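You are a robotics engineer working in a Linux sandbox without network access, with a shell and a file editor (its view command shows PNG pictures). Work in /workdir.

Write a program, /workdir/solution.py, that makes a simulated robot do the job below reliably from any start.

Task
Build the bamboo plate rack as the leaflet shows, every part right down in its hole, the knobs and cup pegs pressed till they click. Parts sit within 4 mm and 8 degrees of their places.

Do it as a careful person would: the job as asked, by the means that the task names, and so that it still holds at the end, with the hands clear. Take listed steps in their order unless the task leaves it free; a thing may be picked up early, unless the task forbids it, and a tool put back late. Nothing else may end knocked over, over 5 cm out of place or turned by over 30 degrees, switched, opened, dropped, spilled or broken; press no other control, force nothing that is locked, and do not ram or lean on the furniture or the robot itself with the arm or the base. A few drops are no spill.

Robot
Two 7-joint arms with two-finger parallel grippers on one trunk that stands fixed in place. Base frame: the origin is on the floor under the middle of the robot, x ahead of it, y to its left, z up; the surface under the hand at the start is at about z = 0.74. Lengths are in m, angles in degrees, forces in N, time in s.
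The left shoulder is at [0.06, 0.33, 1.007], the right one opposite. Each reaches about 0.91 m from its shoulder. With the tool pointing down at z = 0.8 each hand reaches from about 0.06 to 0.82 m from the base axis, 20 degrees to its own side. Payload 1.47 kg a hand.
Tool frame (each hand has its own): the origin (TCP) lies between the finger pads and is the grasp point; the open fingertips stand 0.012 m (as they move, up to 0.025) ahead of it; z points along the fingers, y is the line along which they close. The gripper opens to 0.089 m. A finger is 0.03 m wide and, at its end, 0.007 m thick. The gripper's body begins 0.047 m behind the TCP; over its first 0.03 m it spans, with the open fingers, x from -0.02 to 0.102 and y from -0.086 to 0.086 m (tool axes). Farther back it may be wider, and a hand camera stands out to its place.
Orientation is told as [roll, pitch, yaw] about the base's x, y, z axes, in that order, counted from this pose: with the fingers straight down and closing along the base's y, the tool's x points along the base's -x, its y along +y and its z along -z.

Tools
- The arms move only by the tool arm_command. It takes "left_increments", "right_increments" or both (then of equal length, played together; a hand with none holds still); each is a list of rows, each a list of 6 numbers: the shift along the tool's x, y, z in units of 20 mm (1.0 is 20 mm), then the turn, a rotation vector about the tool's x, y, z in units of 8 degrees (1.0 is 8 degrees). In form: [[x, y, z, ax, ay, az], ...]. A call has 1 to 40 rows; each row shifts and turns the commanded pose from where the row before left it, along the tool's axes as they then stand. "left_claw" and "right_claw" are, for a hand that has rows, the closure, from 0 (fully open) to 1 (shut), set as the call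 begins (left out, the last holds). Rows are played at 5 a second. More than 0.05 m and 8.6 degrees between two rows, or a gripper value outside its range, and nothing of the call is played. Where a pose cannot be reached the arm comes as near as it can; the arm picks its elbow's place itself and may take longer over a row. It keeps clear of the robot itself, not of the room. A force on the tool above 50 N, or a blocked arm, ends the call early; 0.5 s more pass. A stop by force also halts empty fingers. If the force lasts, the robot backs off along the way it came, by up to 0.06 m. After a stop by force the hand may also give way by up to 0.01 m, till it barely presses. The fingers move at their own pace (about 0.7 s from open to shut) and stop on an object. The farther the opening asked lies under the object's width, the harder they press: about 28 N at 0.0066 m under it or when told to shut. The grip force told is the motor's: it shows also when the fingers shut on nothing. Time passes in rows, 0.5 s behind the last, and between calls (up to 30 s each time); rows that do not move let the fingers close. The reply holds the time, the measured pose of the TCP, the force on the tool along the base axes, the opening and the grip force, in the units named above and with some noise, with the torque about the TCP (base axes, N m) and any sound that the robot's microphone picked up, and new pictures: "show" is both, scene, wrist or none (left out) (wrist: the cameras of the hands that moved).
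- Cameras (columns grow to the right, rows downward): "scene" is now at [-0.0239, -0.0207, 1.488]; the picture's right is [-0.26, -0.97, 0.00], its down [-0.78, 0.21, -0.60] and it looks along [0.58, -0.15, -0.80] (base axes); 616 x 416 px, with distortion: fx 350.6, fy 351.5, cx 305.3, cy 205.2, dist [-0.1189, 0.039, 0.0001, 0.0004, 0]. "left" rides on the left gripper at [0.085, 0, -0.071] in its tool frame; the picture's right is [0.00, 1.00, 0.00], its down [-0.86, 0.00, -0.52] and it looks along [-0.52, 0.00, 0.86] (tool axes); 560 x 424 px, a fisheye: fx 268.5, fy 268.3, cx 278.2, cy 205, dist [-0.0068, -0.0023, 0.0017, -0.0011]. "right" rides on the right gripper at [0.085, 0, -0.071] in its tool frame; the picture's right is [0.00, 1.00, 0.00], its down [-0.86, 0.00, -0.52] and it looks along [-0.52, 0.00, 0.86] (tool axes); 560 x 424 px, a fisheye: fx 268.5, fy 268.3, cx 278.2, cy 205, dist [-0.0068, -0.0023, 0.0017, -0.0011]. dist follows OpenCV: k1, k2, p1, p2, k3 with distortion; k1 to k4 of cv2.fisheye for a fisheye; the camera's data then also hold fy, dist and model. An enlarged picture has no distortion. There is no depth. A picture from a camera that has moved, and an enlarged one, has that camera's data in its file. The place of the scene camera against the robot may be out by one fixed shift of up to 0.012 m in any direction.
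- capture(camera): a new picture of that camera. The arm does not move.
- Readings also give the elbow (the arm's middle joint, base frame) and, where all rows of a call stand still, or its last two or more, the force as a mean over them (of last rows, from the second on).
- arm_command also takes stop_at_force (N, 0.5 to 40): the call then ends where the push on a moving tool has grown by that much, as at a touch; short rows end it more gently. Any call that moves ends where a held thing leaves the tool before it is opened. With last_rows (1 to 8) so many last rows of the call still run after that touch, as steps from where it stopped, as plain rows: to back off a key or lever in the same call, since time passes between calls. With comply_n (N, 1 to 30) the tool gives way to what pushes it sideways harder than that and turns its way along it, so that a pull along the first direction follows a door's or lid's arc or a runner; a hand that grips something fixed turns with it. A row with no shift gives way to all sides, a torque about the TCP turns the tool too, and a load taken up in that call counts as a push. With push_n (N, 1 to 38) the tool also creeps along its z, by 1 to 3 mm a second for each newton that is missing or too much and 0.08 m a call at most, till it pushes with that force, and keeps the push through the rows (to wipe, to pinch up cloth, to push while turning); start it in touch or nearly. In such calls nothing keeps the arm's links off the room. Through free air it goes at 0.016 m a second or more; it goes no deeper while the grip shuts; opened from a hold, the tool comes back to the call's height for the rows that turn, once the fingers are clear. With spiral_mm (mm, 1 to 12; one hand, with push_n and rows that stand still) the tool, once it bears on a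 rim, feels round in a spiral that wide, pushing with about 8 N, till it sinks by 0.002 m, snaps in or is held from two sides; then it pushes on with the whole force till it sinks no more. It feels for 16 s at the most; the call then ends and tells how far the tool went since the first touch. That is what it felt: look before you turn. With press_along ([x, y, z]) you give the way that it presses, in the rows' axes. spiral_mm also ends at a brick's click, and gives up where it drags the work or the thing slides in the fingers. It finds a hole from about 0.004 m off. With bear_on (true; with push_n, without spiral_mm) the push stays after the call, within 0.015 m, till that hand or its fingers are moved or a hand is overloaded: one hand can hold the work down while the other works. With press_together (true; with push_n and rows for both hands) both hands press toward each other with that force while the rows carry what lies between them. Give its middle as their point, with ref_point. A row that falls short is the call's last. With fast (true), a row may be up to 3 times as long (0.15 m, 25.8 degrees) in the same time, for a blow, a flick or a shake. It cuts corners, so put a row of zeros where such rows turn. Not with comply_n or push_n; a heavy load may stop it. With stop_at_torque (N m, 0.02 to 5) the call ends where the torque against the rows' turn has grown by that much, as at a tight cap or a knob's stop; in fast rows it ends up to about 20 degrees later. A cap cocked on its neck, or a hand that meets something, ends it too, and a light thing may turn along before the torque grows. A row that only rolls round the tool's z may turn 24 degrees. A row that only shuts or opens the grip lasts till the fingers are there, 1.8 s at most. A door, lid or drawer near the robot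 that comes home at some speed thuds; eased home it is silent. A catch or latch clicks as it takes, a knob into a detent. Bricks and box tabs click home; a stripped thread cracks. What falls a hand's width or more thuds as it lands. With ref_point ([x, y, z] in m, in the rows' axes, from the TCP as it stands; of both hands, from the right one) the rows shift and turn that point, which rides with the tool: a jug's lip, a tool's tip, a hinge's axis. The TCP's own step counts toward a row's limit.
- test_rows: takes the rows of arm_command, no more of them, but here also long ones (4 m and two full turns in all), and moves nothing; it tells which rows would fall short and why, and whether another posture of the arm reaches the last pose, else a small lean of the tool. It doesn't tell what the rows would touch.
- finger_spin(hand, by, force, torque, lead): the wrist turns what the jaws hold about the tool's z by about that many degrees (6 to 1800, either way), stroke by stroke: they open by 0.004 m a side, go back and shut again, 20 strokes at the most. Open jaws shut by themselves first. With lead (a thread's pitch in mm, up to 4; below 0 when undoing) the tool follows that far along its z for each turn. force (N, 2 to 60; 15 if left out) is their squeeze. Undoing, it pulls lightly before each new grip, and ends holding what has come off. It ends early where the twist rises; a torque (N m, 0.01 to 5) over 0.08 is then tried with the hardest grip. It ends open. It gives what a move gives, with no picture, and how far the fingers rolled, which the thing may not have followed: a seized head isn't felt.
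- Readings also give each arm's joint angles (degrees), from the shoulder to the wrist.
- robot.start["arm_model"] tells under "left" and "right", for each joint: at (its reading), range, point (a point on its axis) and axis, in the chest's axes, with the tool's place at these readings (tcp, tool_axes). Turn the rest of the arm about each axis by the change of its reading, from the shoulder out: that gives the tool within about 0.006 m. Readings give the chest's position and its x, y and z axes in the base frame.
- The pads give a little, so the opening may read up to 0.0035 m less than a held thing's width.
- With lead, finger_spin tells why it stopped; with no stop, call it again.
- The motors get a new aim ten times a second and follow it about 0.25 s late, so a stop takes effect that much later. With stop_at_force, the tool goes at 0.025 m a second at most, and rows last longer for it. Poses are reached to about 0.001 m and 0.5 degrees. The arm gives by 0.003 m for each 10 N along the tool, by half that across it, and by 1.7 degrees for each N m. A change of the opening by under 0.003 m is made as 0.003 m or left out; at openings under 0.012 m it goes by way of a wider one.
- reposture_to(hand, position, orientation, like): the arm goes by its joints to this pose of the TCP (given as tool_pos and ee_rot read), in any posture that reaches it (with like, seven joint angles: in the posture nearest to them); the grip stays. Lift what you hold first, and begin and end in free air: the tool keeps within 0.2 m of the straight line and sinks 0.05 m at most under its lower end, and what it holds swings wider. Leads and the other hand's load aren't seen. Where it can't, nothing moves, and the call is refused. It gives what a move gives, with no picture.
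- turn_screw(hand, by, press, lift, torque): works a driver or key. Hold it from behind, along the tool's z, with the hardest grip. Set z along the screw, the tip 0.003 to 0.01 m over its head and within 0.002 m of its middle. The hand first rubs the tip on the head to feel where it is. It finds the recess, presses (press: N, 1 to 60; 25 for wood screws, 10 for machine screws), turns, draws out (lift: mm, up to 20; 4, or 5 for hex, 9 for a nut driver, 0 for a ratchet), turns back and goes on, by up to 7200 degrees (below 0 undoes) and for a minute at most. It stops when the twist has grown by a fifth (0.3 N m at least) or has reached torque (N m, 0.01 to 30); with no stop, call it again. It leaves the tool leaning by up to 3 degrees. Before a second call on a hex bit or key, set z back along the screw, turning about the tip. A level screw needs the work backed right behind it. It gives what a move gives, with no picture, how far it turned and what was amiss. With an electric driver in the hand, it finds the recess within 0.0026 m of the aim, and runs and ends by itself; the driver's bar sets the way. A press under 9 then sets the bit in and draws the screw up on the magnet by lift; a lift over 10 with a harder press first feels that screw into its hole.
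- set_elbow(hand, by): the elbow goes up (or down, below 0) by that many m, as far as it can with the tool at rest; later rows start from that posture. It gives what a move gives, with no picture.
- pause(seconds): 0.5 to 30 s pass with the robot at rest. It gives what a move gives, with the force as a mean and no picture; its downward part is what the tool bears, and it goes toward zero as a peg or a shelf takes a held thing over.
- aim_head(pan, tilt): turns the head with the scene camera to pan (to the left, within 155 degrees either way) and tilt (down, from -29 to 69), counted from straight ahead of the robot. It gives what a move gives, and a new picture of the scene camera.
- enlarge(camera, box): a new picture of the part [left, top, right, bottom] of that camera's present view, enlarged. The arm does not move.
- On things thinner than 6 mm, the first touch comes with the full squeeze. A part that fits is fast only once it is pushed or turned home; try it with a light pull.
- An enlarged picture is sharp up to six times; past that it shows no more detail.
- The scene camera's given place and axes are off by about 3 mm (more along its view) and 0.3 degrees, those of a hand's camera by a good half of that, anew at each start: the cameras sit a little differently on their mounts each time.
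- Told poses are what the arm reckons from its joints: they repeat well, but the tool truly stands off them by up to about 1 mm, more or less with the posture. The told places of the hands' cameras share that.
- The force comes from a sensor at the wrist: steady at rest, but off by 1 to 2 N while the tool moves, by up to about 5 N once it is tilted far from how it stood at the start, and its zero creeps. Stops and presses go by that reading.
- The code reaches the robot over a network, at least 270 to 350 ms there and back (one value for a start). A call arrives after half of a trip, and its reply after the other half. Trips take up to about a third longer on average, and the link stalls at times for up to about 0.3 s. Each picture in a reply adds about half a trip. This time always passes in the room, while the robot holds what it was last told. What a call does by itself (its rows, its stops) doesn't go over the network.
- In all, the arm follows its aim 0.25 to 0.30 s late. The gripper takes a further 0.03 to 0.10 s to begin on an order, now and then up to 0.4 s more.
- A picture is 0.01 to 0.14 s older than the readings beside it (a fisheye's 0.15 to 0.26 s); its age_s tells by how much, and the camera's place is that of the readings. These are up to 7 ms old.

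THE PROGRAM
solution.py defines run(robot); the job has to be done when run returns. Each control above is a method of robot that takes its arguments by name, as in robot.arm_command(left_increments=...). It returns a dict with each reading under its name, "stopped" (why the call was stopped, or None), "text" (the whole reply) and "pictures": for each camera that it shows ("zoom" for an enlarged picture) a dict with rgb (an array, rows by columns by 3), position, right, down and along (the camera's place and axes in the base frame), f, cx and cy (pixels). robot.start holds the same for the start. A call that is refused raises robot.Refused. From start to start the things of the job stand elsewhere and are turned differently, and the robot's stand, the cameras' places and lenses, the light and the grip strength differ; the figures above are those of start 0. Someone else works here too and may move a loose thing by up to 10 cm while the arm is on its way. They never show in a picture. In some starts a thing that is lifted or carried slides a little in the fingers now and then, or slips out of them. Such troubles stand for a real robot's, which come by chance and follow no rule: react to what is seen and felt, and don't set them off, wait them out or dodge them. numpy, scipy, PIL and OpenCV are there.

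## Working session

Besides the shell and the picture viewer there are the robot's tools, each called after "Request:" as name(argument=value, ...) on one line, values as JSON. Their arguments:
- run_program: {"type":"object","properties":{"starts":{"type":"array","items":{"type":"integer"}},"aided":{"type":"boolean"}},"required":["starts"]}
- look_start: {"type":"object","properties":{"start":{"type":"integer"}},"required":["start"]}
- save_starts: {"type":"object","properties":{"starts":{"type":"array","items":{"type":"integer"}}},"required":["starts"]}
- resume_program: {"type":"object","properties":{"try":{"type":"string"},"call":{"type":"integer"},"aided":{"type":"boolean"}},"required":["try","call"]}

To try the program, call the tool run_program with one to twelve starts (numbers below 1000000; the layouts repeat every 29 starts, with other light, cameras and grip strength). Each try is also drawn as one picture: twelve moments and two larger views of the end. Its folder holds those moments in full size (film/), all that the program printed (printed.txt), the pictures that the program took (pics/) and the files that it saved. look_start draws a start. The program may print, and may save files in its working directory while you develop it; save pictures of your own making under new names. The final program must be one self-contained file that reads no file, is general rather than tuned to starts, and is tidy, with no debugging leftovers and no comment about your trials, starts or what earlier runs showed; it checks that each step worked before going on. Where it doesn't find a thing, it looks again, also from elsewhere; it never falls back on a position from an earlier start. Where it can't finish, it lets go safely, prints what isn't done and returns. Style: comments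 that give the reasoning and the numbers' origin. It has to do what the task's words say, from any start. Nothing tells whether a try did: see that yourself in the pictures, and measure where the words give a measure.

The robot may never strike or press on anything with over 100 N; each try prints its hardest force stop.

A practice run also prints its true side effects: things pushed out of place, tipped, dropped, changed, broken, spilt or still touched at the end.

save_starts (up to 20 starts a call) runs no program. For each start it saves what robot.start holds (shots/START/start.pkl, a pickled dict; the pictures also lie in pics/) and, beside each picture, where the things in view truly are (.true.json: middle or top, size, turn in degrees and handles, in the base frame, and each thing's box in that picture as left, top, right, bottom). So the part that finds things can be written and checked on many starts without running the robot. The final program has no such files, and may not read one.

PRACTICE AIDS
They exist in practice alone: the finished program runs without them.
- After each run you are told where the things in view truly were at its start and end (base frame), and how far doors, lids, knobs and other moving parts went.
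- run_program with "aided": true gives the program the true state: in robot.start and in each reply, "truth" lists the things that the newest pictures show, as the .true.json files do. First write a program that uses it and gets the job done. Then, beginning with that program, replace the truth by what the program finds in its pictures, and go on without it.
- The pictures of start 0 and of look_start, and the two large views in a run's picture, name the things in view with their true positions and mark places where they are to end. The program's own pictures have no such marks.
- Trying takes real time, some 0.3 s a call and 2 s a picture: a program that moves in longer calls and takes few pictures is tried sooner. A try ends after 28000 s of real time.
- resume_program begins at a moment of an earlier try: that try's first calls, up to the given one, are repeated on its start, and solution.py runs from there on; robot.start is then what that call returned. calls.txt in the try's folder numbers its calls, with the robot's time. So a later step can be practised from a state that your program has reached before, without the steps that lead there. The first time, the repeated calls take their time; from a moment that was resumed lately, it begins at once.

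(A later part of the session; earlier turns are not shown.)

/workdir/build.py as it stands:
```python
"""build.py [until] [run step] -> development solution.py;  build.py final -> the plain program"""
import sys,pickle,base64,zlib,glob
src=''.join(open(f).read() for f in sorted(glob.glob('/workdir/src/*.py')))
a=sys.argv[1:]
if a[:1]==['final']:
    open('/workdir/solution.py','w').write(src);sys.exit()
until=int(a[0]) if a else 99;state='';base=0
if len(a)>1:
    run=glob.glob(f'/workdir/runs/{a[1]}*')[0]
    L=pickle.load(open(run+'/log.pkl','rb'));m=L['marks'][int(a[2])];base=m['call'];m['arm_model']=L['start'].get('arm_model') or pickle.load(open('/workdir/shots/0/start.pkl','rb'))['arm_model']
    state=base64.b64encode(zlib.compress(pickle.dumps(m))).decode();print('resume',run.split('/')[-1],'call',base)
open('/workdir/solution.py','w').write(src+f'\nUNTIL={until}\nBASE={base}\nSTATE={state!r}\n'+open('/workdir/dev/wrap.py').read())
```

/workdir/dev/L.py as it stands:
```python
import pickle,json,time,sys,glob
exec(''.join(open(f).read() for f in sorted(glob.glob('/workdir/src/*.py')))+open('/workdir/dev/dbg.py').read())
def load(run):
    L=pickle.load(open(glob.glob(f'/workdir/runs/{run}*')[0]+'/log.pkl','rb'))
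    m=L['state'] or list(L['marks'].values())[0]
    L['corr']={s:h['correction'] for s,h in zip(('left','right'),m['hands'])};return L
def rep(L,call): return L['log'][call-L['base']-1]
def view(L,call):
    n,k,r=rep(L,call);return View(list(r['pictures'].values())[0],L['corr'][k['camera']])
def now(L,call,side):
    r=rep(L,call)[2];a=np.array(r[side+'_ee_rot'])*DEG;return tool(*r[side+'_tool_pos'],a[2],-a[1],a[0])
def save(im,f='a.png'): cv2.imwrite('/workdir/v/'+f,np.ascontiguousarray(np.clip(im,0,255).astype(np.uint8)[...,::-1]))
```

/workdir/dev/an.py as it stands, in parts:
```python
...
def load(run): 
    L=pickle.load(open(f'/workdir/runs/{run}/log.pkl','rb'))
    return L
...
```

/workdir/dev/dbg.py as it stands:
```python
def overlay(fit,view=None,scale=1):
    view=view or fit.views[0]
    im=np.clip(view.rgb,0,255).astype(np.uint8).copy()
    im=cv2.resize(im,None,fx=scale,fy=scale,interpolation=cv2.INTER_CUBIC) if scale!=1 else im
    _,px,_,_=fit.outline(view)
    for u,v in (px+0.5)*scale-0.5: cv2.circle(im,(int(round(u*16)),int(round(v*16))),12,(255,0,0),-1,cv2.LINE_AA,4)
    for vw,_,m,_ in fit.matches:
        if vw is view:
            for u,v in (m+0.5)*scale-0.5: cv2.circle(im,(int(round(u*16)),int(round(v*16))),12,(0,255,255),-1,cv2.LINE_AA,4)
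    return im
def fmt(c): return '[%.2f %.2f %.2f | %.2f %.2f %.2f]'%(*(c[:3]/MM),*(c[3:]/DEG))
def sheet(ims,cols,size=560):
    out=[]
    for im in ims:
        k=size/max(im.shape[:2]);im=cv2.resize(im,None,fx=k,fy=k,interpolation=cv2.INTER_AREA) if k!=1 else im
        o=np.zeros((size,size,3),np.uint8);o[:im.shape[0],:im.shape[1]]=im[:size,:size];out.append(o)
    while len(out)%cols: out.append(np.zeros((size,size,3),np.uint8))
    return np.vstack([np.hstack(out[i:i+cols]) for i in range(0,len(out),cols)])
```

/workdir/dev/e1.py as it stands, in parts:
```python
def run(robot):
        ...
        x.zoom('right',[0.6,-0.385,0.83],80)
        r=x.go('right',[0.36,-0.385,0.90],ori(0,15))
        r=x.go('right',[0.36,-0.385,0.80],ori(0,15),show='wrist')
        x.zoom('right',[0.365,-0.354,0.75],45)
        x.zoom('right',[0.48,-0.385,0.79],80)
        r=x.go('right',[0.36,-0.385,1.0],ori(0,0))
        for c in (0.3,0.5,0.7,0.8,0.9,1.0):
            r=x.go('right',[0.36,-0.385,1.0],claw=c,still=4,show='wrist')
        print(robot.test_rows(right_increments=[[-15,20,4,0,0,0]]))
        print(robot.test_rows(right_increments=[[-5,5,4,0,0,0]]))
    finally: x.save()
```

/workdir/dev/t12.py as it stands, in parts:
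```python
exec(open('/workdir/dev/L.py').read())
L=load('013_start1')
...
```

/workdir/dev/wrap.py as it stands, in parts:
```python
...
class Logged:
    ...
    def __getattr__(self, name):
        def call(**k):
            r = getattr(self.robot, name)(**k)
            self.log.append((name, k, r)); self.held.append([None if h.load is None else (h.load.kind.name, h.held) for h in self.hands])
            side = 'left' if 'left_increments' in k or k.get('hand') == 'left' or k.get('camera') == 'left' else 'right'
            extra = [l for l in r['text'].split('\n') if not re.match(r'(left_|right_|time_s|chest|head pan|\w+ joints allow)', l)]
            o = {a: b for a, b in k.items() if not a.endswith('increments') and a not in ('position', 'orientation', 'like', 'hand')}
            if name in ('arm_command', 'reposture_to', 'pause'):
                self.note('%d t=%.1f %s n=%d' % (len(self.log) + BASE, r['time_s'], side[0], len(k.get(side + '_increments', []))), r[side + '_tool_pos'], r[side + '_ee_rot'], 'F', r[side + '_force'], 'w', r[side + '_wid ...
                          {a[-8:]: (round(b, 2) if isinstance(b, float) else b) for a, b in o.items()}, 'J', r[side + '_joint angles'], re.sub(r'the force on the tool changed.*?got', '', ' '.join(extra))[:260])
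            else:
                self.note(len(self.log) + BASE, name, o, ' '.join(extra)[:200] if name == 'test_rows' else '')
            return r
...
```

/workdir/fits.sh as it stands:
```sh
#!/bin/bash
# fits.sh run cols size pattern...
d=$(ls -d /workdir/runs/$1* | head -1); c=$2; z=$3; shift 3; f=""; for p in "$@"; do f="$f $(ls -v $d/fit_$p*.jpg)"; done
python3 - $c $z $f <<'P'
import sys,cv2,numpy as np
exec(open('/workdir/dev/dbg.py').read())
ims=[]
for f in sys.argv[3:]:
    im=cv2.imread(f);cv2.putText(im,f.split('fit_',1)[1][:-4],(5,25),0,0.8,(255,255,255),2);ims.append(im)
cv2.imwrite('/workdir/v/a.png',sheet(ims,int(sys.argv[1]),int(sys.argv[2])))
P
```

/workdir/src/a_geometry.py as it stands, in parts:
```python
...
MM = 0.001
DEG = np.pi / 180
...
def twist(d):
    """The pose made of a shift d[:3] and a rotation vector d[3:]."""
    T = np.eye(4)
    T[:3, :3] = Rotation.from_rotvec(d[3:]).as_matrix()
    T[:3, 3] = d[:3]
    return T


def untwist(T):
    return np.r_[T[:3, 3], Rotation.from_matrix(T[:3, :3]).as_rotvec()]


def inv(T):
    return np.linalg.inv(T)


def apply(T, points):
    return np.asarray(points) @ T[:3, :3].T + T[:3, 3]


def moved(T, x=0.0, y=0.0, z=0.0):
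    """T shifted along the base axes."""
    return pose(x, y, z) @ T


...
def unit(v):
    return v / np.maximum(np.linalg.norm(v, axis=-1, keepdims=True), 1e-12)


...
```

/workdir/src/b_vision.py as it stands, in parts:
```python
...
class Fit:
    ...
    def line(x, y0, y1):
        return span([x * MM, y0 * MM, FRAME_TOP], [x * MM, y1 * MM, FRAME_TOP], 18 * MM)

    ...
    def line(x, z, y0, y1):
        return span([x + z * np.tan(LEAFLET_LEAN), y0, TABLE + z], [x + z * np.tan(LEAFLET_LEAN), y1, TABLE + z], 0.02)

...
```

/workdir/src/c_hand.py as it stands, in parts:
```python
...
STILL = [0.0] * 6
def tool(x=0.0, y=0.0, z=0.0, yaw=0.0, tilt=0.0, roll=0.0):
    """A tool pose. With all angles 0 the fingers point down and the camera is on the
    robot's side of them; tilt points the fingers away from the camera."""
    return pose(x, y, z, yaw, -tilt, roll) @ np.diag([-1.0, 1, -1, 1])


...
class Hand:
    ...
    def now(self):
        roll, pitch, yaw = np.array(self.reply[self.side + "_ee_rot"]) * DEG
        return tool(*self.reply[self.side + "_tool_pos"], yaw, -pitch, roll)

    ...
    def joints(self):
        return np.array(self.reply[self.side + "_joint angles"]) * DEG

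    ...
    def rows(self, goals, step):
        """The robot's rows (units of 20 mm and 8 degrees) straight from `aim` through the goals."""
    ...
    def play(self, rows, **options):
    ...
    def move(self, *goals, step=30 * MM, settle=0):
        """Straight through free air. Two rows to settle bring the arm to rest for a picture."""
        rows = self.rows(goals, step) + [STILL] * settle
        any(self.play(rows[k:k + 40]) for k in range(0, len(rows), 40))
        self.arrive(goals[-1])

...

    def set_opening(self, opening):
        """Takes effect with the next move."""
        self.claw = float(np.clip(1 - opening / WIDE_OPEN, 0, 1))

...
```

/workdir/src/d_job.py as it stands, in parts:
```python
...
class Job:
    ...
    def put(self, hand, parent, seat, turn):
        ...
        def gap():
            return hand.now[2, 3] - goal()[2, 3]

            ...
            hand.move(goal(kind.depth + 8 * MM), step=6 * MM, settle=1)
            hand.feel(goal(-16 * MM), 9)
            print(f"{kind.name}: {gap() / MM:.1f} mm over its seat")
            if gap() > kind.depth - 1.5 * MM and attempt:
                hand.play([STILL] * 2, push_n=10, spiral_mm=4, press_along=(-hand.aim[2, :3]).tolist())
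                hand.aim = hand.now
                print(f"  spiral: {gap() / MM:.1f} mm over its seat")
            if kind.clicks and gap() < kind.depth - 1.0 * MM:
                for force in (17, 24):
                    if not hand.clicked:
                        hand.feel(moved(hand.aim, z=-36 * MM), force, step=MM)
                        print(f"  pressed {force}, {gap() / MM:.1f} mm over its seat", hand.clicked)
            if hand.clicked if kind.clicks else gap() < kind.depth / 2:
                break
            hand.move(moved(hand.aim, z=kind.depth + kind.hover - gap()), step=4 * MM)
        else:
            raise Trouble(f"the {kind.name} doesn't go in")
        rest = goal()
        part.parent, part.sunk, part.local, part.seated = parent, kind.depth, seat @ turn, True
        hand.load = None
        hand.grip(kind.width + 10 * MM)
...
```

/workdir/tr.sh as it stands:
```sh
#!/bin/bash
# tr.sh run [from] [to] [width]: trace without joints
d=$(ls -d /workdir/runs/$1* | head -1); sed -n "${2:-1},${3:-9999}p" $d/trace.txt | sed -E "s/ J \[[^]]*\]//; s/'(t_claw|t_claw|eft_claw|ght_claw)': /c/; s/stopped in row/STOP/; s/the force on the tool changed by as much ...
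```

```bash
cd /workdir && cat > dev/txt.py <<'E'
import sys,re
exec(open('/workdir/dev/L.py').read())
L=load(sys.argv[1])
for c in map(int,sys.argv[2:]):
    n,k,r=rep(L,c)
    print(c,' | '.join(l for l in r['text'].split('\n') if not re.match(r'(left_|right_|time_s|chest|head pan|\w+ joints allow)', l)))
    s='right' if 'right_increments' in k else 'left'
    if s+'_moment' in r: print('   ',r[s+'_joint angles'],r[s+'_moment'])
    if r.get('truth'): print('   ',[(t['name'],t['centre'],t['tilt']) for t in r['truth'] if 'knob' in t['name'] or 'post' in t['name']])
E
python3 dev/txt.py 014_start1 113 114 115 116 117 119; python3 dev/txt.py 014_start4 110 111
```

```text
113 
    [26.0, 7.1, -6.0, 116.8, -4.7, 49.5, -145.1] [-0.04, 0.0, 0.0]
    [('rack post', [0.553, -0.164, 0.825], 0), ('rack post', [0.539, 0.135, 0.825], 0), ('post knob', [0.552, -0.163, 0.911], 1), ('post knob', [0.3, -0.315, 0.751], 0)]
114 stopped in row 13 (right hand): the force on the tool changed by as much as was asked; the commanded pose now lies on the row's line, as far along as the tool got
    [25.7, 8.1, -5.8, 118.5, -4.7, 46.4, -145.0] [-0.05, -0.01, -0.01]
    [('rack post', [0.553, -0.164, 0.825], 0), ('rack post', [0.539, 0.135, 0.825], 0), ('post knob', [0.553, -0.164, 0.896], 0), ('post knob', [0.3, -0.315, 0.751], 0)]
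115 stopped in row 17 (right hand): the force on the tool changed by as much as was asked; the commanded pose now lies on the row's line, as far along as the tool got
    [25.4, 8.4, -5.6, 118.5, -4.8, 45.5, -144.9] [-0.02, 0.1, 0.0]
    [('rack post', [0.555, -0.163, 0.826], 1), ('rack post', [0.539, 0.135, 0.826], 0), ('post knob', [0.556, -0.163, 0.897], 1), ('post knob', [0.3, -0.315, 0.751], 0)]
116 stopped in row 20 (right hand): the force on the tool changed by as much as was asked; the commanded pose now lies on the row's line, as far along as the tool got
    [25.2, 9.1, -5.4, 117.9, -5.3, 44.8, -144.6] [-0.02, 0.1, -0.01]
    [('rack post', [0.557, -0.163, 0.826], 4), ('rack post', [0.539, 0.136, 0.826], 1), ('post knob', [0.562, -0.161, 0.897], 1), ('post knob', [0.3, -0.315, 0.751], 0)]
117 
    [25.0, 6.5, -5.1, 115.3, -5.2, 49.8, -144.9] [-0.04, -0.01, -0.01]
    [('rack post', [0.553, -0.164, 0.825], 0), ('rack post', [0.538, 0.135, 0.825], 0), ('post knob', [0.562, -0.162, 0.93], 1), ('post knob', [0.3, -0.315, 0.751], 0)]
119 2.32 times; it has an f, cx and cy of its own
    [('rack post', [0.553, -0.164, 0.825], 0), ('rack post', [0.538, 0.135, 0.825], 0), ('post knob', [0.56, -0.162, 0.949], 1), ('post knob', [0.3, -0.315, 0.751], 0)]
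110 stopped in row 14 (right hand): the force on the tool changed by as much as was asked; the commanded pose now lies on the row's line, as far along as the tool got
    [37.3, 37.3, -1.2, 73.7, 0.3, 68.3, 149.4] [-0.06, -0.08, 0.01]
    [('rack post', [0.615, -0.245, 0.826], 0), ('rack post', [0.579, 0.053, 0.825], 0), ('post knob', [0.428, -0.322, 0.751], 0), ('post knob', [0.579, 0.053, 0.897], 0)]
111 heard: snap | stopped in row 19 (right hand): the force on the tool changed by as much as was asked; the commanded pose now lies on the row's line, as far along as the tool got
    [37.3, 37.5, -1.2, 73.8, 0.5, 68.1, 149.2] [0.08, 0.02, 0.0]
    [('rack post', [0.615, -0.245, 0.826], 0), ('rack post', [0.58, 0.053, 0.825], 0), ('post knob', [0.428, -0.322, 0.751], 0), ('post knob', [0.579, 0.053, 0.895], 0)]
```

```bash
cd /workdir && cat > dev/knobs.py <<'E'
import sys,re
exec(open('/workdir/dev/L.py').read())
for d in sorted(glob.glob('/workdir/runs/'+sys.argv[1]+'*')):
    L=load(d.split('/')[-1]);prev=None
    for i,(n,k,r) in enumerate(L['log']):
        s='right' if 'right_increments' in k else 'left'
        if k.get('stop_at_force',0)>=17 and L['held'][i][s=='right']:
            p=L['log'][i-1][2]
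            print(d[-7:],i+1,L['held'][i][s=='right'][0],k['stop_at_force'],'snap' in r['text'],np.round((np.array(r[s+'_tool_pos'])-p[s+'_tool_pos'])/MM,1),r[s+'_ee_rot'],re.findall(r'stopped in row (\d+)',r['text']),re.findall(r'[\d.]+ N',r['text']),r[s+'_gripper_force'],np.round(r[s+'_joint angles']).astype(int))
E
python3 dev/knobs.py 014 | cut -c1-200
```

```text
_start1 115 knob 17 False [ 2.8  0.5 -2. ] [0.5, -8.8, -12.0] ['17'] [] 27.2 [  25    8   -6  118   -5   46 -145]
_start1 116 knob 24 False [5.8 1.6 0.4] [0.6, -9.6, -12.0] ['20'] [] 28.4 [  25    9   -5  118   -5   45 -145]
_start1 124 knob 17 False [ 1.   0.2 -4.6] [0.8, -9.8, -12.0] ['16'] [] 27.9 [  24    9   -4  118   -5   44 -144]
_start1 125 knob 24 False [ 5.4  0.4 -0.2] [0.9, -10.4, -12.1] ['21'] [] 27.6 [  24   10   -4  118   -6   44 -144]
start10 116 knob 17 False [ 1.   0.6 -1.9] [0.4, -0.9, -11.9] ['19'] [] 28.1 [  17   33    3   81   -2   65 -148]
start10 117 knob 24 False [4.8 1.  0.6] [0.4, -1.6, -12.0] ['21'] [] 28.4 [  16   34    3   80   -2   65 -148]
start10 133 knob 17 False [ 2.4  0.3 -1.8] [0.6, -0.5, -10.8] ['18'] [] 27.4 [  14   33    7   81   -4   66 -149]
start10 134 knob 24 False [5.  1.6 0.3] [0.8, -1.5, -10.8] ['22'] [] 27.7 [  14   34    7   81   -4   64 -148]
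start11 116 knob 17 False [ 2.7  0.7 -1.4] [0.7, -0.7, -18.2] ['17'] [] 21.5 [  14   21    2  100   -1   59 -145]
start11 117 knob 24 False [4.6 0.6 0.3] [0.7, -1.3, -18.2] ['20'] [] 21.7 [  14   21    2   99   -1   58 -145]
start11 134 knob 17 False [2.9 0.4 0. ] [0.6, -0.6, -18.4] ['16'] [] 22.1 [  15   21    1  100    0   59 -145]
start11 135 knob 24 False [3.9 0.9 0.3] [0.5, -1.0, -18.4] ['20'] [] 21.3 [  15   21    2   99   -1   59 -145]
start12 114 knob 17 True [ 2.1  1.  -2. ] [0.3, -0.7, 4.5] ['19'] [] 27.8 [  36   36    3   76   -2   67 -145]
_start2 115 knob 17 False [ 3.1  1.9 -2.1] [-0.7, -9.1, 60.8] ['19'] [] 27.9 [ 32  36   0  79   5  58 149]
_start2 116 knob 24 False [5.6 2.8 0.4] [-1.3, -10.2, 60.9] ['25'] [] 28.5 [ 32  36  -1  78   5  56 148]
_start2 124 knob 17 False [ 4.1  2.6 -4. ] [-1.4, -11.1, 61.3] ['22'] [] 27.8 [ 32  36  -1  78   6  55 148]
_start2 125 knob 24 False [4.9 4.9 0.6] [-1.5, -12.0, 61.5] ['25'] [] 28.0 [ 32  37  -1  77   6  55 147]
_start4 111 knob 17 True [-0.1  0.6 -2.5] [-0.5, -0.4, 67.0] ['19'] [] 27.8 [ 37  38  -1  74   0  68 149]
_start4 131 knob 17 True [ 2.   0.1 -2.2] [-0.4, -0.2, 66.6] ['17'] [] 27.8 [ 11  21  -3 100   1  59 121]
_start4 152 cup peg 17 True [ 2.1  1.6 -4.1] [-0.4, -8.5, 67.0] ['21'] [] 27.5 [ 29  27   1  91   5  55 141]
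_start4 173 cup peg 17 True [ 0.  -0.3 -4.5] [-0.4, -8.2, 51.9] ['15'] [] 27.9 [ 24  21   2  99   4  52 152]
_start4 194 cup peg 17 True [ 2.4  0.8 -4.4] [-0.3, -8.5, 52.0] ['21'] [] 27.8 [ 19  19   1 103   5  51 144]
_start4 215 cup peg 17 True [-0.2 -0.2 -4.7] [-0.3, -8.1, 51.3] ['15'] [] 28.3 [ 13  17   0 106   6  51 138]
_start5 119 knob 17 True [ 2.1  0.5 -2.3] [-0.8, -15.7, 65.3] ['21'] [] 24.9 [ 39  40  -1  73   9  52 148]
_start5 138 knob 17 False [ 2.6  0.6 -1.9] [0.3, -0.4, -9.6] ['18'] [] 24.7 [  15   26    1   92    0   62 -155]
_start5 139 knob 24 False [4.9 1.3 0.6] [0.3, -1.2, -9.7] ['21'] [] 24.7 [  15   27    1   91   -1   61 -154]
_start5 156 knob 17 False [2.7 0.8 0. ] [0.7, -0.5, -10.0] ['16'] [] 24.6 [  14   26    2   92    0   61 -154]
_start5 157 knob 24 False [3.7 0.7 0.1] [0.3, -1.0, -10.0] ['21'] [] 24.5 [  14   26    2   91   -1   61 -154]
_start6 112 knob 17 True [ 1.8  1.8 -2.6] [0.2, -15.8, 9.2] ['21'] [] 28.3 [  38   44    3   68  -12   56 -144]
_start6 132 knob 17 True [ 2.5  0.7 -2.4] [0.1, -0.5, -21.5] ['17'] [] 28.3 [  14   19    0  102    0   58 -144]
_start6 153 cup peg 17 True [ 1.9  1.  -4.6] [-0.4, -8.4, 68.7] ['23'] [] 27.4 [ 34  40  -2  70   6  63 141]
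_start6 174 cup peg 17 True [ 1.8  1.5 -4.3] [-0.6, -8.5, 68.8] ['23'] [] 28.0 [ 29  31   0  84   6  58 136]
_start6 195 cup peg 17 True [ 2.1  1.1 -4.2] [-0.1, -8.4, 53.8] ['21'] [] 28.2 [ 25  24  -1  95   6  54 147]
_start6 216 cup peg 17 True [-0.5  1.  -4.4] [-0.2, -8.1, 53.8] ['15'] [] 27.9 [ 20  18  -1 103   6  52 141]
_start7 116 knob 17 False [ 2.1 -0.1 -2.8] [0.4, -0.5, -18.8] ['20'] [] 28.5 [  18   35    1   79    0   66 -142]
_start7 117 knob 24 False [3.9 1.1 0.5] [0.5, -1.1, -18.9] ['22'] [] 28.2 [  18   35    1   78   -1   66 -142]
_start7 126 knob 17 False [ 2.1  0.4 -4.9] [0.7, -1.5, -18.7] ['22'] [] 27.8 [  16   35    4   78   -3   65 -141]
_start7 127 knob 24 False [5.  0.6 0.6] [0.8, -1.9, -18.7] ['22'] [] 28.2 [  16   36    4   77   -3   65 -141]
_start7 135 knob 17 False [ 2.6  0.4 -0.8] [0.0, 6.0, -18.1] ['18'] [] 28.0 [  14   42    6   66   -1   77 -143]
_start7 136 knob 24 False [ 5.7  0.2 -0.5] [0.5, 4.6, -18.1] ['24'] [] 28.1 [  14   42    6   67   -1   75 -143]
_start8 115 knob 17 False [ 3.2  2.4 -1.7] [0.2, -9.0, 19.3] ['21'] [] 28.3 [  43   44    2   65   -6   63 -152]
_start8 116 knob 24 False [4.4 2.5 0.6] [0.2, -9.9, 19.2] ['24'] [] 27.5 [  43   44    2   65   -6   62 -152]
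_start8 125 knob 17 False [ 1.9  2.1 -4.9] [0.4, -11.4, 19.2] ['25'] [] 27.9 [  42   44    5   66  -10   60 -150]
_start8 126 knob 24 False [4.8 1.3 0. ] [0.4, -12.6, 19.0] ['26'] [] 27.7 [  41   44    5   66  -10   59 -150]
_start8 136 knob 17 False [ 2.8  1.6 -0.3] [0.5, -13.5, 19.1] ['18'] [] 28.0 [  44   40    1   73   -7   55 -151]
_start8 137 knob 24 False [4.4 2.5 0.4] [0.8, -14.5, 18.9] ['25'] [] 28.1 [  44   40    1   72   -8   54 -150]
_start8 145 knob 17 False [ 2.3  1.8 -0.7] [1.0, -14.6, 18.8] ['19'] [] 27.8 [  43   40    3   73   -9   54 -149]
_start8 146 knob 24 False [6.2 1.9 0.2] [1.1, -16.0, 18.6] ['26'] [] 28.4 [  43   40    3   73  -10   52 -149]
_start9 117 knob 17 False [ 1.9  1.4 -1.8] [0.3, -0.7, -11.8] ['16'] [] 22.7 [  20   10    1  115    0   55 -147]
_start9 118 knob 24 False [3.9 1.4 0.3] [0.3, -1.1, -11.8] ['18'] [] 22.7 [  20   10    2  114   -1   54 -146]
_start9 127 knob 17 False [ 1.1  0.8 -3.9] [0.4, -1.3, -12.0] ['10'] [] 22.8 [  18   11    3  114   -1   54 -146]
_start9 128 knob 24 False [4.3 0.7 0.6] [0.5, -1.7, -12.0] ['19'] [] 22.7 [  18   11    3  113   -2   54 -146]
```

```bash
cd /workdir && python3 - <<'E'
p='src/c_hand.py';s=open(p).read()
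s=s.replace('''    def set_opening(self, opening):''','''    def press(self, line, force, done):
        """Pushes straight down from a touch till `done()` or till the push reaches `force`.

        The arm yields by 0.7 mm a newton, and a third as much outward, which would tip a post
        over. So it presses by small steps, and each brings the tool back over the pose `line`.
        """
        inward = unit(self.arm.shoulder[:2] - line[:2, 3])
        idle = self.reply[self.side + "_force"][2]
        for _ in range(20):
            if done() or self.reply[self.side + "_force"][2] - idle > force:
                break
            drift = untwist(inv(moved(line, z=self.now[2, 3] - line[2, 3])) @ self.now)
            goal = moved(self.aim @ twist(-0.7 * drift), *inward * 0.8 * MM, -2.5 * MM)
            if self.play(self.rows([goal], 5 * MM) + [STILL] * 2):
                self.aim = self.now
                break
            self.aim = goal
        self.move(moved(line, z=self.now[2, 3] - line[2, 3]), step=5 * MM, settle=1)

    def set_opening(self, opening):''')
open(p,'w').write(s)
p='src/d_job.py';s=open(p).read()
i=s.index("                for force in (17, 24):")
j=s.index("            if hand.clicked if kind.clicks")
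s=s[:i]+'''                hand.press(goal(), 30, lambda: hand.clicked)
                print(f"  pressed {gap() / MM:.1f} mm over its seat", hand.clicked)
'''+s[j:]
open(p,'w').write(s)
E
python3 build.py 6 014_start1 3
```

```text
resume 014_start1 call 97
```

Request:
resume_program(try="014_start1", call=97, aided=true)

```text
start 1: the program ran to its end; ended at 347 s after 88 calls; force stops 0; side effects: pr knob0 is still touched; picture: runs/015_start1/film.png
truly, at the start (base frame, m): plate rack frame middle [0.474, -0.018, 0.758], turned -87.0 degrees; plate hoop middle [0.405, 0.231, 0.791], turned 12.0 degrees; plate hoop middle [0.445, 0.239, 0.791], turned 12.0 degrees; plate hoop middle [0.484, 0.247, 0.791], turned 12.0 degrees; plate hoop middle [0.523, 0.256, 0.791], turned 12.0 degrees; plate hoop middle [0.562, 0.264, 0.791], turned 12.0 degrees; plate hoop middle [0.601, 0.272, 0.791], turned 12.0 degrees; plate hoop middle [0.64, 0.28, 0.791], turned 12.0 degrees; cup rail middle [0.286, 0.009, 0.748], turned -89.0 degrees; rack post middle [0.559, -0.246, 0.813], turned -84.0 degrees; rack post middle [0.565, -0.306, 0.813], turned -84.0 degrees; spoon pot middle [0.358, -0.419, 0.782], turned 60.0 degrees; post knob middle [0.305, -0.219, 0.751], turned 109.0 degrees; post knob middle [0.3, -0.315, 0.751], turned -170.0 degrees; cup peg middle [0.499, -0.253, 0.787], turned -84.0 degrees; cup peg middle [0.505, -0.312, 0.787], turned -84.0 degrees
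truly, at the end (base frame, m): plate rack frame middle [0.474, -0.018, 0.758], turned -87.0 degrees; plate hoop middle [0.405, 0.231, 0.791], turned 12.0 degrees; plate hoop middle [0.445, 0.239, 0.791], turned 12.0 degrees; plate hoop middle [0.484, 0.247, 0.791], turned 12.0 degrees; plate hoop middle [0.523, 0.256, 0.791], turned 12.0 degrees; plate hoop middle [0.562, 0.264, 0.791], turned 12.0 degrees; plate hoop middle [0.601, 0.272, 0.791], turned 12.0 degrees; plate hoop middle [0.64, 0.28, 0.791], turned 12.0 degrees; cup rail middle [0.546, -0.014, 0.876], turned -87.0 degrees; rack post middle [0.554, -0.164, 0.825], turned -69.0 degrees; rack post middle [0.539, 0.135, 0.825], turned -55.0 degrees; spoon pot middle [0.358, -0.419, 0.782], turned 60.0 degrees; post knob middle [0.552, -0.163, 0.928], turned -123.0 degrees; post knob middle [0.3, -0.315, 0.751], turned -170.0 degrees; cup peg middle [0.499, -0.253, 0.787], turned -84.0 degrees; cup peg middle [0.505, -0.312, 0.787], turned -84.0 degrees
knob: 1.0 mm over its seat
  pressed -1.6 mm over its seat False
knob: -0.2 mm over its seat
  pressed -0.2 mm over its seat False
knob: 0.2 mm over its seat
  pressed -0.0 mm over its seat False
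knob: 0.5 mm over its seat
  pressed 0.4 mm over its seat False
the knob doesn't go in
Traceback (most recent call last):
  File "solution.py", line 1318, in run
    DEV(job, R, state, marks)
    ~~~^^^^^^^^^^^^^^^^^^^^^^
  File "solution.py", line 1337, in DEV
    job.step(*step)
    ~~~~~~~~^^^^^^^
  File "solution.py", line 1221, in step
    self.put(hand, parent, seat, seat_turn)
    ~~~~~~~~^^^^^^^^^^^^^^^^^^^^^^^^^^^^^^^
  File "solution.py", line 1164, in put
    raise Trouble(f"the {kind.name} doesn't go in")
<run_path>.Trouble: the knob doesn't go in
```

```bash
cd /workdir && ./tr.sh 015 18 36 170; python3 dev/txt.py 015 114 116 118 120 122 123 | grep -v "^    \[[0-9]" | cut -c1-200
```

```text
112 enlarge camera: right,box: [189,124,375,310] 
    fit_112_2_fit_in_hand knob [0.15 0.22 0.24 | 0.04 0.02 0.00] sp [0.20 0.05 0.22 | 0.26 0.29 0.30] sup 0.93 sw -0.26 n=217 0.1s
    fit_112_3_fit_in_hand knob [-0.92 0.24 1.34 | 0.12 0.77 0.00] sp [0.86 0.06 0.94 | 0.36 0.92 0.30] sup 0.95 sw -0.10 n=224 0.1s
    fit_112_4_aim_at_seat hole [0.06 -0.17 -0.04 | -0.01 0.01 0.08] sp [0.20 0.07 0.29 | 0.10 0.10 0.16] sup 0.90 sw -0.06 n=44 0.0s
113 t=227.8 r n=4 [0.5531,-0.1635,0.9284] [-0.1,-8.1,-12.1] F [-0.1,0.4,0.2] w 0.0239 28.1 c1.0 
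114 t=231.2 r n=16 [0.5537,-0.1638,0.9134] [0.1,-8.3,-12.1] F [-0.2,0.4,1.1] w 0.0239 28.6 at_force: 9,c1.0 STOP 13 (right hand): 
115 t=232.7 r n=3 [0.5532,-0.164,0.9132] [0.2,-8.1,-12.2] F [0.6,0.4,4.3] w 0.0239 27.9 c1.0 
116 t=234.2 r n=3 [0.5526,-0.1639,0.9128] [0.3,-8.2,-12.2] F [0.5,0.0,7.0] w 0.0239 27.6 c1.0 
117 t=235.7 r n=3 [0.5528,-0.1635,0.9127] [0.1,-8.3,-12.2] F [0.2,-0.2,9.3] w 0.0239 28.0 c1.0 
118 t=237.2 r n=3 [0.5538,-0.1636,0.9128] [0.1,-8.0,-11.7] F [-0.2,0.1,13.5] w 0.0239 28.6 c1.0 
119 t=238.7 r n=3 [0.5529,-0.1638,0.9115] [0.1,-8.2,-12.2] F [0.2,0.4,14.1] w 0.0237 28.0 c1.0 
120 t=240.1 r n=3 [0.5524,-0.164,0.9106] [0.2,-8.1,-12.2] F [0.0,0.5,15.6] w 0.0237 27.8 c1.0 
121 t=241.6 r n=3 [0.5529,-0.1639,0.9105] [0.4,-8.2,-12.2] F [-0.2,0.0,19.7] w 0.0237 27.9 c1.0 
122 t=243.2 r n=3 [0.5529,-0.1638,0.9104] [0.3,-8.1,-11.9] F [-0.4,0.7,22.0] w 0.0237 27.7 c1.0 
123 t=244.7 r n=3 [0.5529,-0.1637,0.9103] [0.4,-8.3,-11.9] F [-0.5,-0.1,26.5] w 0.0237 28.0 c1.0 
124 t=246.2 r n=3 [0.5531,-0.1637,0.9102] [0.2,-8.0,-12.2] F [-0.6,0.0,29.1] w 0.0237 28.4 c1.0 
125 t=247.7 r n=3 [0.5532,-0.1635,0.9102] [0.2,-8.1,-12.1] F [-1.0,-0.5,33.1] w 0.0237 28.2 c1.0 
126 t=250.0 r n=7 [0.553,-0.1632,0.9108] [0.0,-8.0,-12.0] F [0.3,0.2,2.3] w 0.0237 28.2 c1.0 
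      miss [0.28 0.66 -0.65 | 0.02 0.02 -0.07]
114 stopped in row 13 (right hand): the force on the tool changed by as much as was asked; the commanded pose now lies on the row's line, as far along as the tool got
    [('rack post', [0.553, -0.164, 0.825], 0), ('rack post', [0.539, 0.135, 0.825], 0), ('post knob', [0.553, -0.164, 0.897], 1), ('post knob', [0.3, -0.315, 0.751], 0)]
116 
    [('rack post', [0.553, -0.164, 0.825], 0), ('rack post', [0.538, 0.135, 0.825], 0), ('post knob', [0.552, -0.164, 0.896], 1), ('post knob', [0.3, -0.315, 0.751], 0)]
118 
    [('rack post', [0.553, -0.164, 0.825], 0), ('rack post', [0.539, 0.135, 0.825], 0), ('post knob', [0.553, -0.164, 0.896], 1), ('post knob', [0.3, -0.315, 0.751], 0)]
120 
    [('rack post', [0.552, -0.164, 0.825], 0), ('rack post', [0.538, 0.135, 0.826], 1), ('post knob', [0.552, -0.164, 0.896], 0), ('post knob', [0.3, -0.315, 0.751], 0)]
122 
    [('rack post', [0.553, -0.164, 0.825], 0), ('rack post', [0.538, 0.135, 0.826], 0), ('post knob', [0.553, -0.164, 0.896], 0), ('post knob', [0.3, -0.315, 0.751], 0)]
123 
    [('rack post', [0.553, -0.164, 0.825], 0), ('rack post', [0.538, 0.135, 0.825], 0), ('post knob', [0.553, -0.164, 0.896], 0), ('post knob', [0.3, -0.315, 0.751], 0)]
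```

```bash
cd /workdir && cat > dev/slides.py <<'E'
# true middle of the held part in the tool frame against the believed one; prints jumps
exec(open('/workdir/dev/L.py').read())
NAMES={'post':('rack post',67.5),'cup peg':('cup peg',38),'knob':('post knob',11),'pot':('spoon pot',42.5),'cup rail':('cup rail',8),'hoop':('plate hoop',46.5)}
def pose_of(r,side):
    a=np.array(r[side+'_ee_rot'])*DEG;return tool(*r[side+'_tool_pos'],a[2],-a[1],a[0])
thr=float(sys.argv[2]) if len(sys.argv)>2 else 2
for run in [d.split('/')[-1] for d in sorted(glob.glob('/workdir/runs/'+sys.argv[1]+'*'))]:
  L=pickle.load(open(f'/workdir/runs/{run}/log.pkl','rb'));seq=[];n_hold=0
  def flush():
    global seq,n_hold
    if seq:
        n_hold+=1;P=np.array([s[2] for s in seq]);pre=[not s[5] for s in seq]
        if np.abs(P[pre]).max(initial=0)>thr: print('  ',run,seq[0][1],' '.join('%d%s%s t%d'%(s[0],'*'*s[5],str(np.round(s[2]).astype(int).tolist()).replace(' ',''),s[3]) for s in seq[:9]))
    seq=[]
  touched=False
  for i,(n,k,r) in enumerate(L['log']):
    H=L['held'][i]
    if H[0] is None and H[1] is None: flush();touched=False;continue
    side='left' if H[0] else 'right';kind,held=H[side=='right']
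    if side+'_tool_pos' not in r or not r.get('truth'): continue
    touched|=bool(k.get('stop_at_force'))
    T=pose_of(r,side);nm,h=NAMES[kind];mid=apply(held,[0,0,h*MM])
    c=[(np.linalg.norm(apply(inv(T),t['centre'])-mid),t) for t in r['truth'] if t['name']==nm]
    if c:
        d,t=min(c,key=lambda a:a[0])
        if d<.03: seq.append((i+1+L['base'],kind,(apply(inv(T),t['centre'])-mid)/MM,t['tilt'],side,touched))
  flush();print(run,n_hold,'holds')
E
python3 dev/slides.py 014 2.3 | cut -c1-220
```

```text
014_start1 4 holds
014_start10 4 holds
014_start11 4 holds
014_start12 5 holds
014_start2 4 holds
014_start3 1 holds
014_start4 15 holds
014_start5 5 holds
014_start6 15 holds
014_start7 4 holds
014_start8 4 holds
014_start9 4 holds
```

```bash
cd /workdir && n=$(grep -n "==== step 4" runs/014_start12/trace.txt | cut -d: -f1); ./tr.sh 014_start12 $((n+5)) $((n+32)) 170; python3 dev/txt.py 014_start12 133 134 135 | grep -v "^    \[[0-9]" | cut -c1-250; ./fits.sh 014_start12 3 420 12[0-9]_*sight 13[0-3]_
```

```text
121 enlarge camera: right,box: [223,176,325,278] 
    fit_121_27_sight knob [0.91 -0.07 -0.08 | -0.01 -0.01 0.00] sp [0.21 0.06 0.29 | 0.14 0.15 0.00] sup 0.88 sw -0.23 n=232 0.1s
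122 t=245.2 r n=1 [0.3614,-0.4567,0.7925] [-0.1,0.0,14.8] F [-0.1,-0.2,0.4] w 0.0423 0.0 c0.53 
      miss [-0.31 -0.74 -0.14 | 0.09 0.01 0.20]
123 t=247.2 r n=6 [0.361,-0.4566,0.7665] [-0.1,0.1,14.8] F [-0.2,-0.5,0.5] w 0.0423 0.0 at_force: 5,c0.53 
124 t=249.1 r n=3 [0.3609,-0.4565,0.7665] [-0.1,0.0,14.9] F [-0.2,-0.2,0.4] w 0.0231 28.1 c1.0 
125 t=250.6 r n=3 [0.3606,-0.4562,0.7819] [-0.1,0.0,14.9] F [-0.8,0.2,0.2] w 0.0231 28.5 c1.0 
126 t=252.1 r n=2 [0.3612,-0.4563,0.8215] [-0.1,0.0,14.9] F [-0.4,0.2,0.4] w 0.0231 28.6 c1.0 
127 t=253.5 r n=0 [0.3807,-0.376,0.8938] [0.4,-0.2,32.4] F [-0.2,-0.2,0.5] w 0.0231 28.2  
128 t=255.6 r n=0 [0.5869,-0.2354,0.9635] [-0.1,0.0,49.9] F [-0.5,-0.1,0.4] w 0.0231 27.6  
      miss [-0.64 -0.46 0.40 | 0.09 -0.01 -0.17]
129 t=257.0 r n=3 [0.5866,-0.2357,0.9637] [-0.1,0.0,49.8] F [-0.4,-0.2,0.2] w 0.0231 27.4 c1.0 
130 enlarge camera: right,box: [176,119,376,319] 
131 t=259.3 r n=4 [0.5862,-0.2356,0.9441] [-0.1,0.0,49.8] F [-0.1,-0.1,0.3] w 0.0231 27.8 c1.0 
132 enlarge camera: right,box: [180,130,370,320] 
    fit_132_28_fit_in_hand knob [-0.27 0.71 -0.09 | 0.22 -0.12 -0.00] sp [0.21 0.04 0.21 | 0.26 0.29 0.30] sup 0.98 sw -0.32 n=226 0.1s
    fit_132_29_fit_in_hand knob [-1.61 0.75 1.52 | 0.61 -2.44 0.00] sp [0.91 0.05 0.88 | 0.34 0.81 0.30] sup 0.99 sw -0.02 n=235 0.1s
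    fit_132_30_aim_at_seat hole [4.40 -4.56 -0.03 | -0.00 0.00 0.00] sp [0.25 0.24 0.40 | 0.10 0.10 0.50] sup 0.54 sw -0.17 n=22 0.0s
133 t=261.8 r n=5 [0.5912,-0.2408,0.9266] [0.3,0.2,49.9] F [-0.4,0.0,0.2] w 0.0231 28.3 c1.0 
134 t=264.5 r n=16 [0.5918,-0.2404,0.9189] [0.1,-0.2,49.9] F [-0.6,-0.2,1.0] w 0.0231 28.1 at_force: 9,c1.0 STOP 9 (right hand): 
135 t=266.7 r n=7 [0.591,-0.2407,0.9434] [0.1,-0.2,49.9] F [-0.4,-0.3,-0.1] w 0.0231 28.2 c1.0 
136 t=268.4 r n=4 [0.5914,-0.2406,0.9637] [0.1,-0.2,49.9] F [-0.2,-0.2,0.0] w 0.0231 28.1 c1.0 
137 enlarge camera: right,box: [176,120,376,320] 
138 t=270.6 r n=4 [0.5913,-0.2406,0.943] [0.1,-0.1,49.9] F [-0.7,-0.4,0.2] w 0.0231 27.5 c1.0 
      miss [-0.41 -0.12 0.74 | 0.11 -0.22 -0.17]
139 enlarge camera: right,box: [181,130,371,320] 
    fit_139_31_fit_in_hand knob [-0.20 -0.07 -0.03 | 0.04 -0.12 0.00] sp [0.21 0.04 0.21 | 0.25 0.29 0.30] sup 0.97 sw -0.28 n=217 0.1s
    fit_139_32_fit_in_hand knob [-1.39 -0.05 1.43 | 0.23 -2.42 0.00] sp [0.91 0.05 0.87 | 0.32 0.80 0.30] sup 0.98 sw -0.01 n=228 0.1s
133 
    [('rack post', [0.585, -0.237, 0.825], 0), ('rack post', [0.562, 0.062, 0.825], 0), ('post knob', [0.562, 0.062, 0.895], 0), ('post knob', [0.591, -0.24, 0.911], 1)]
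134 stopped in row 9 (right hand): the force on the tool changed by as much as was asked; the commanded pose now lies on the row's line, as far along as the tool got
    [('rack post', [0.584, -0.237, 0.826], 1), ('rack post', [0.562, 0.063, 0.826], 0), ('post knob', [0.562, 0.063, 0.895], 0), ('post knob', [0.592, -0.24, 0.904], 0)]
135 
    [('rack post', [0.585, -0.237, 0.825], 0), ('rack post', [0.562, 0.062, 0.825], 0), ('post knob', [0.562, 0.062, 0.895], 0), ('post knob', [0.591, -0.24, 0.929], 0)]
```

View /workdir/v/a.png

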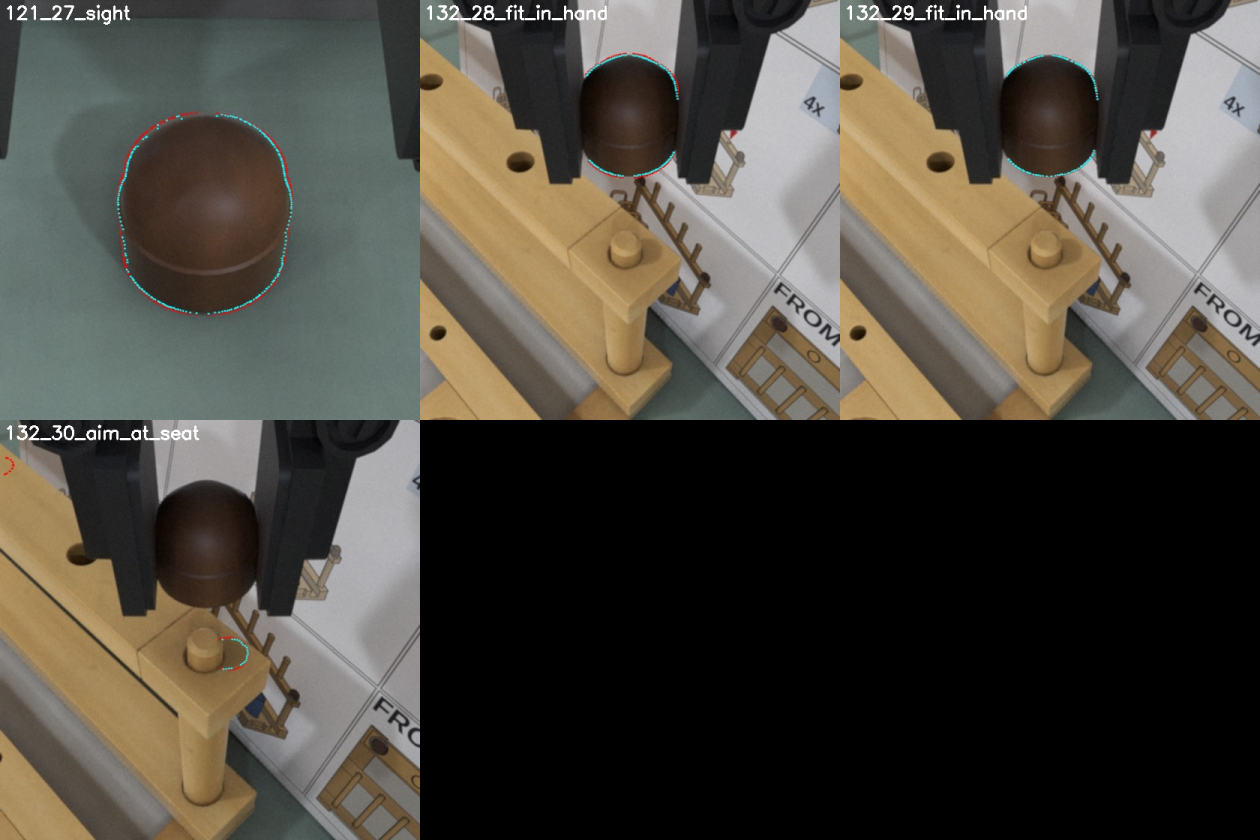

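```bash
cd /workdir && grep -v "^ \{2,\}\(File\|~\|[a-z_]*\.[a-z_]*(\)" runs/014_start3/trace.txt | grep "^4[0-9] " | tail -4 | cut -c1-250; tail -4 runs/014_start3/calls.txt | cut -c1-400; grep "_put hoop\|_put wood" runs/014_start4/trace.txt | tail -7 | cut -c1-150; f=$(ls -v runs/014_start4/fit_*_put.jpg | tail -8 | head -6| sed 's/.*fit_//; s/.jpg//'); ./fits.sh 014_start4 3 420 $f
```

```text
46 t=98.0 r n=5 [0.6419, -0.3656, 1.0086] [0.3, -15.0, 35.0] F [0.0, 0.6, -0.5] w 0.018 28.0 {'ght_claw': 1.0} J [-6.2, 12.2, -0.9, 98.5, 12.1, 58.8, 132.6] 
47 t=101.7 r n=0 [0.6353, -0.135, 1.0163] [-0.6, 11.8, -156.1] F [0.2, 0.3, -0.3] w 0.0175 27.9 {} J [16.3, 16.4, 2.1, 91.4, 1.3, 60.5, -6.2] 
48 t=104.9 r n=0 [0.6354, -0.1351, 1.0166] [-0.6, 11.9, -156.1] F [0.3, 0.2, -0.2] w 0.0175 27.2 {'seconds': 2} J [16.3, 16.4, 2.1, 91.4, 1.3, 60.5, -6.2] 
49 capture {'camera': 'left'} 
48 104.9 s pause
49 105.2 s capture
50 105.7 s capture
51 106.2 s capture
    fit_239_56_put wood [0.11 0.71 -3.51 | 0.13 0.38 -0.11] sp [0.46 0.17 0.68 | 0.12 0.30 0.10] sup 0.82 sw 0.06 n=150 0.1s
    fit_259_61_put wood [0.06 0.17 -4.26 | 0.10 0.20 -0.28] sp [0.45 0.16 0.60 | 0.11 0.31 0.10] sup 0.76 sw 0.05 n=141 0.1s
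    fit_279_66_put wood [-0.38 -0.11 -8.44 | 0.50 -1.86 0.33] sp [0.47 0.26 0.85 | 0.22 0.56 0.17] sup 0.30 sw 0.04 n=52 0.1s
    fit_299_71_put wood [0.13 0.37 -3.78 | -0.02 0.32 -0.33] sp [0.46 0.17 0.69 | 0.12 0.32 0.09] sup 0.77 sw 0.03 n=137 0.1s
    fit_320_76_put wood [0.03 0.07 -1.57 | 0.04 0.13 -0.20] sp [0.46 0.16 0.62 | 0.11 0.30 0.09] sup 0.76 sw -0.03 n=142 0.1s
    fit_341_81_put wood [0.01 0.37 -0.04 | -0.00 -0.17 -0.00] sp [0.45 0.15 0.56 | 0.11 0.29 0.09] sup 0.72 sw -0.07 n=136 0.1s
    fit_362_86_put wood [-0.25 0.23 -8.39 | 0.30 -0.87 0.42] sp [0.46 0.24 0.98 | 0.21 0.78 0.18] sup 0.20 sw -0.02 n=34 0.1s
```

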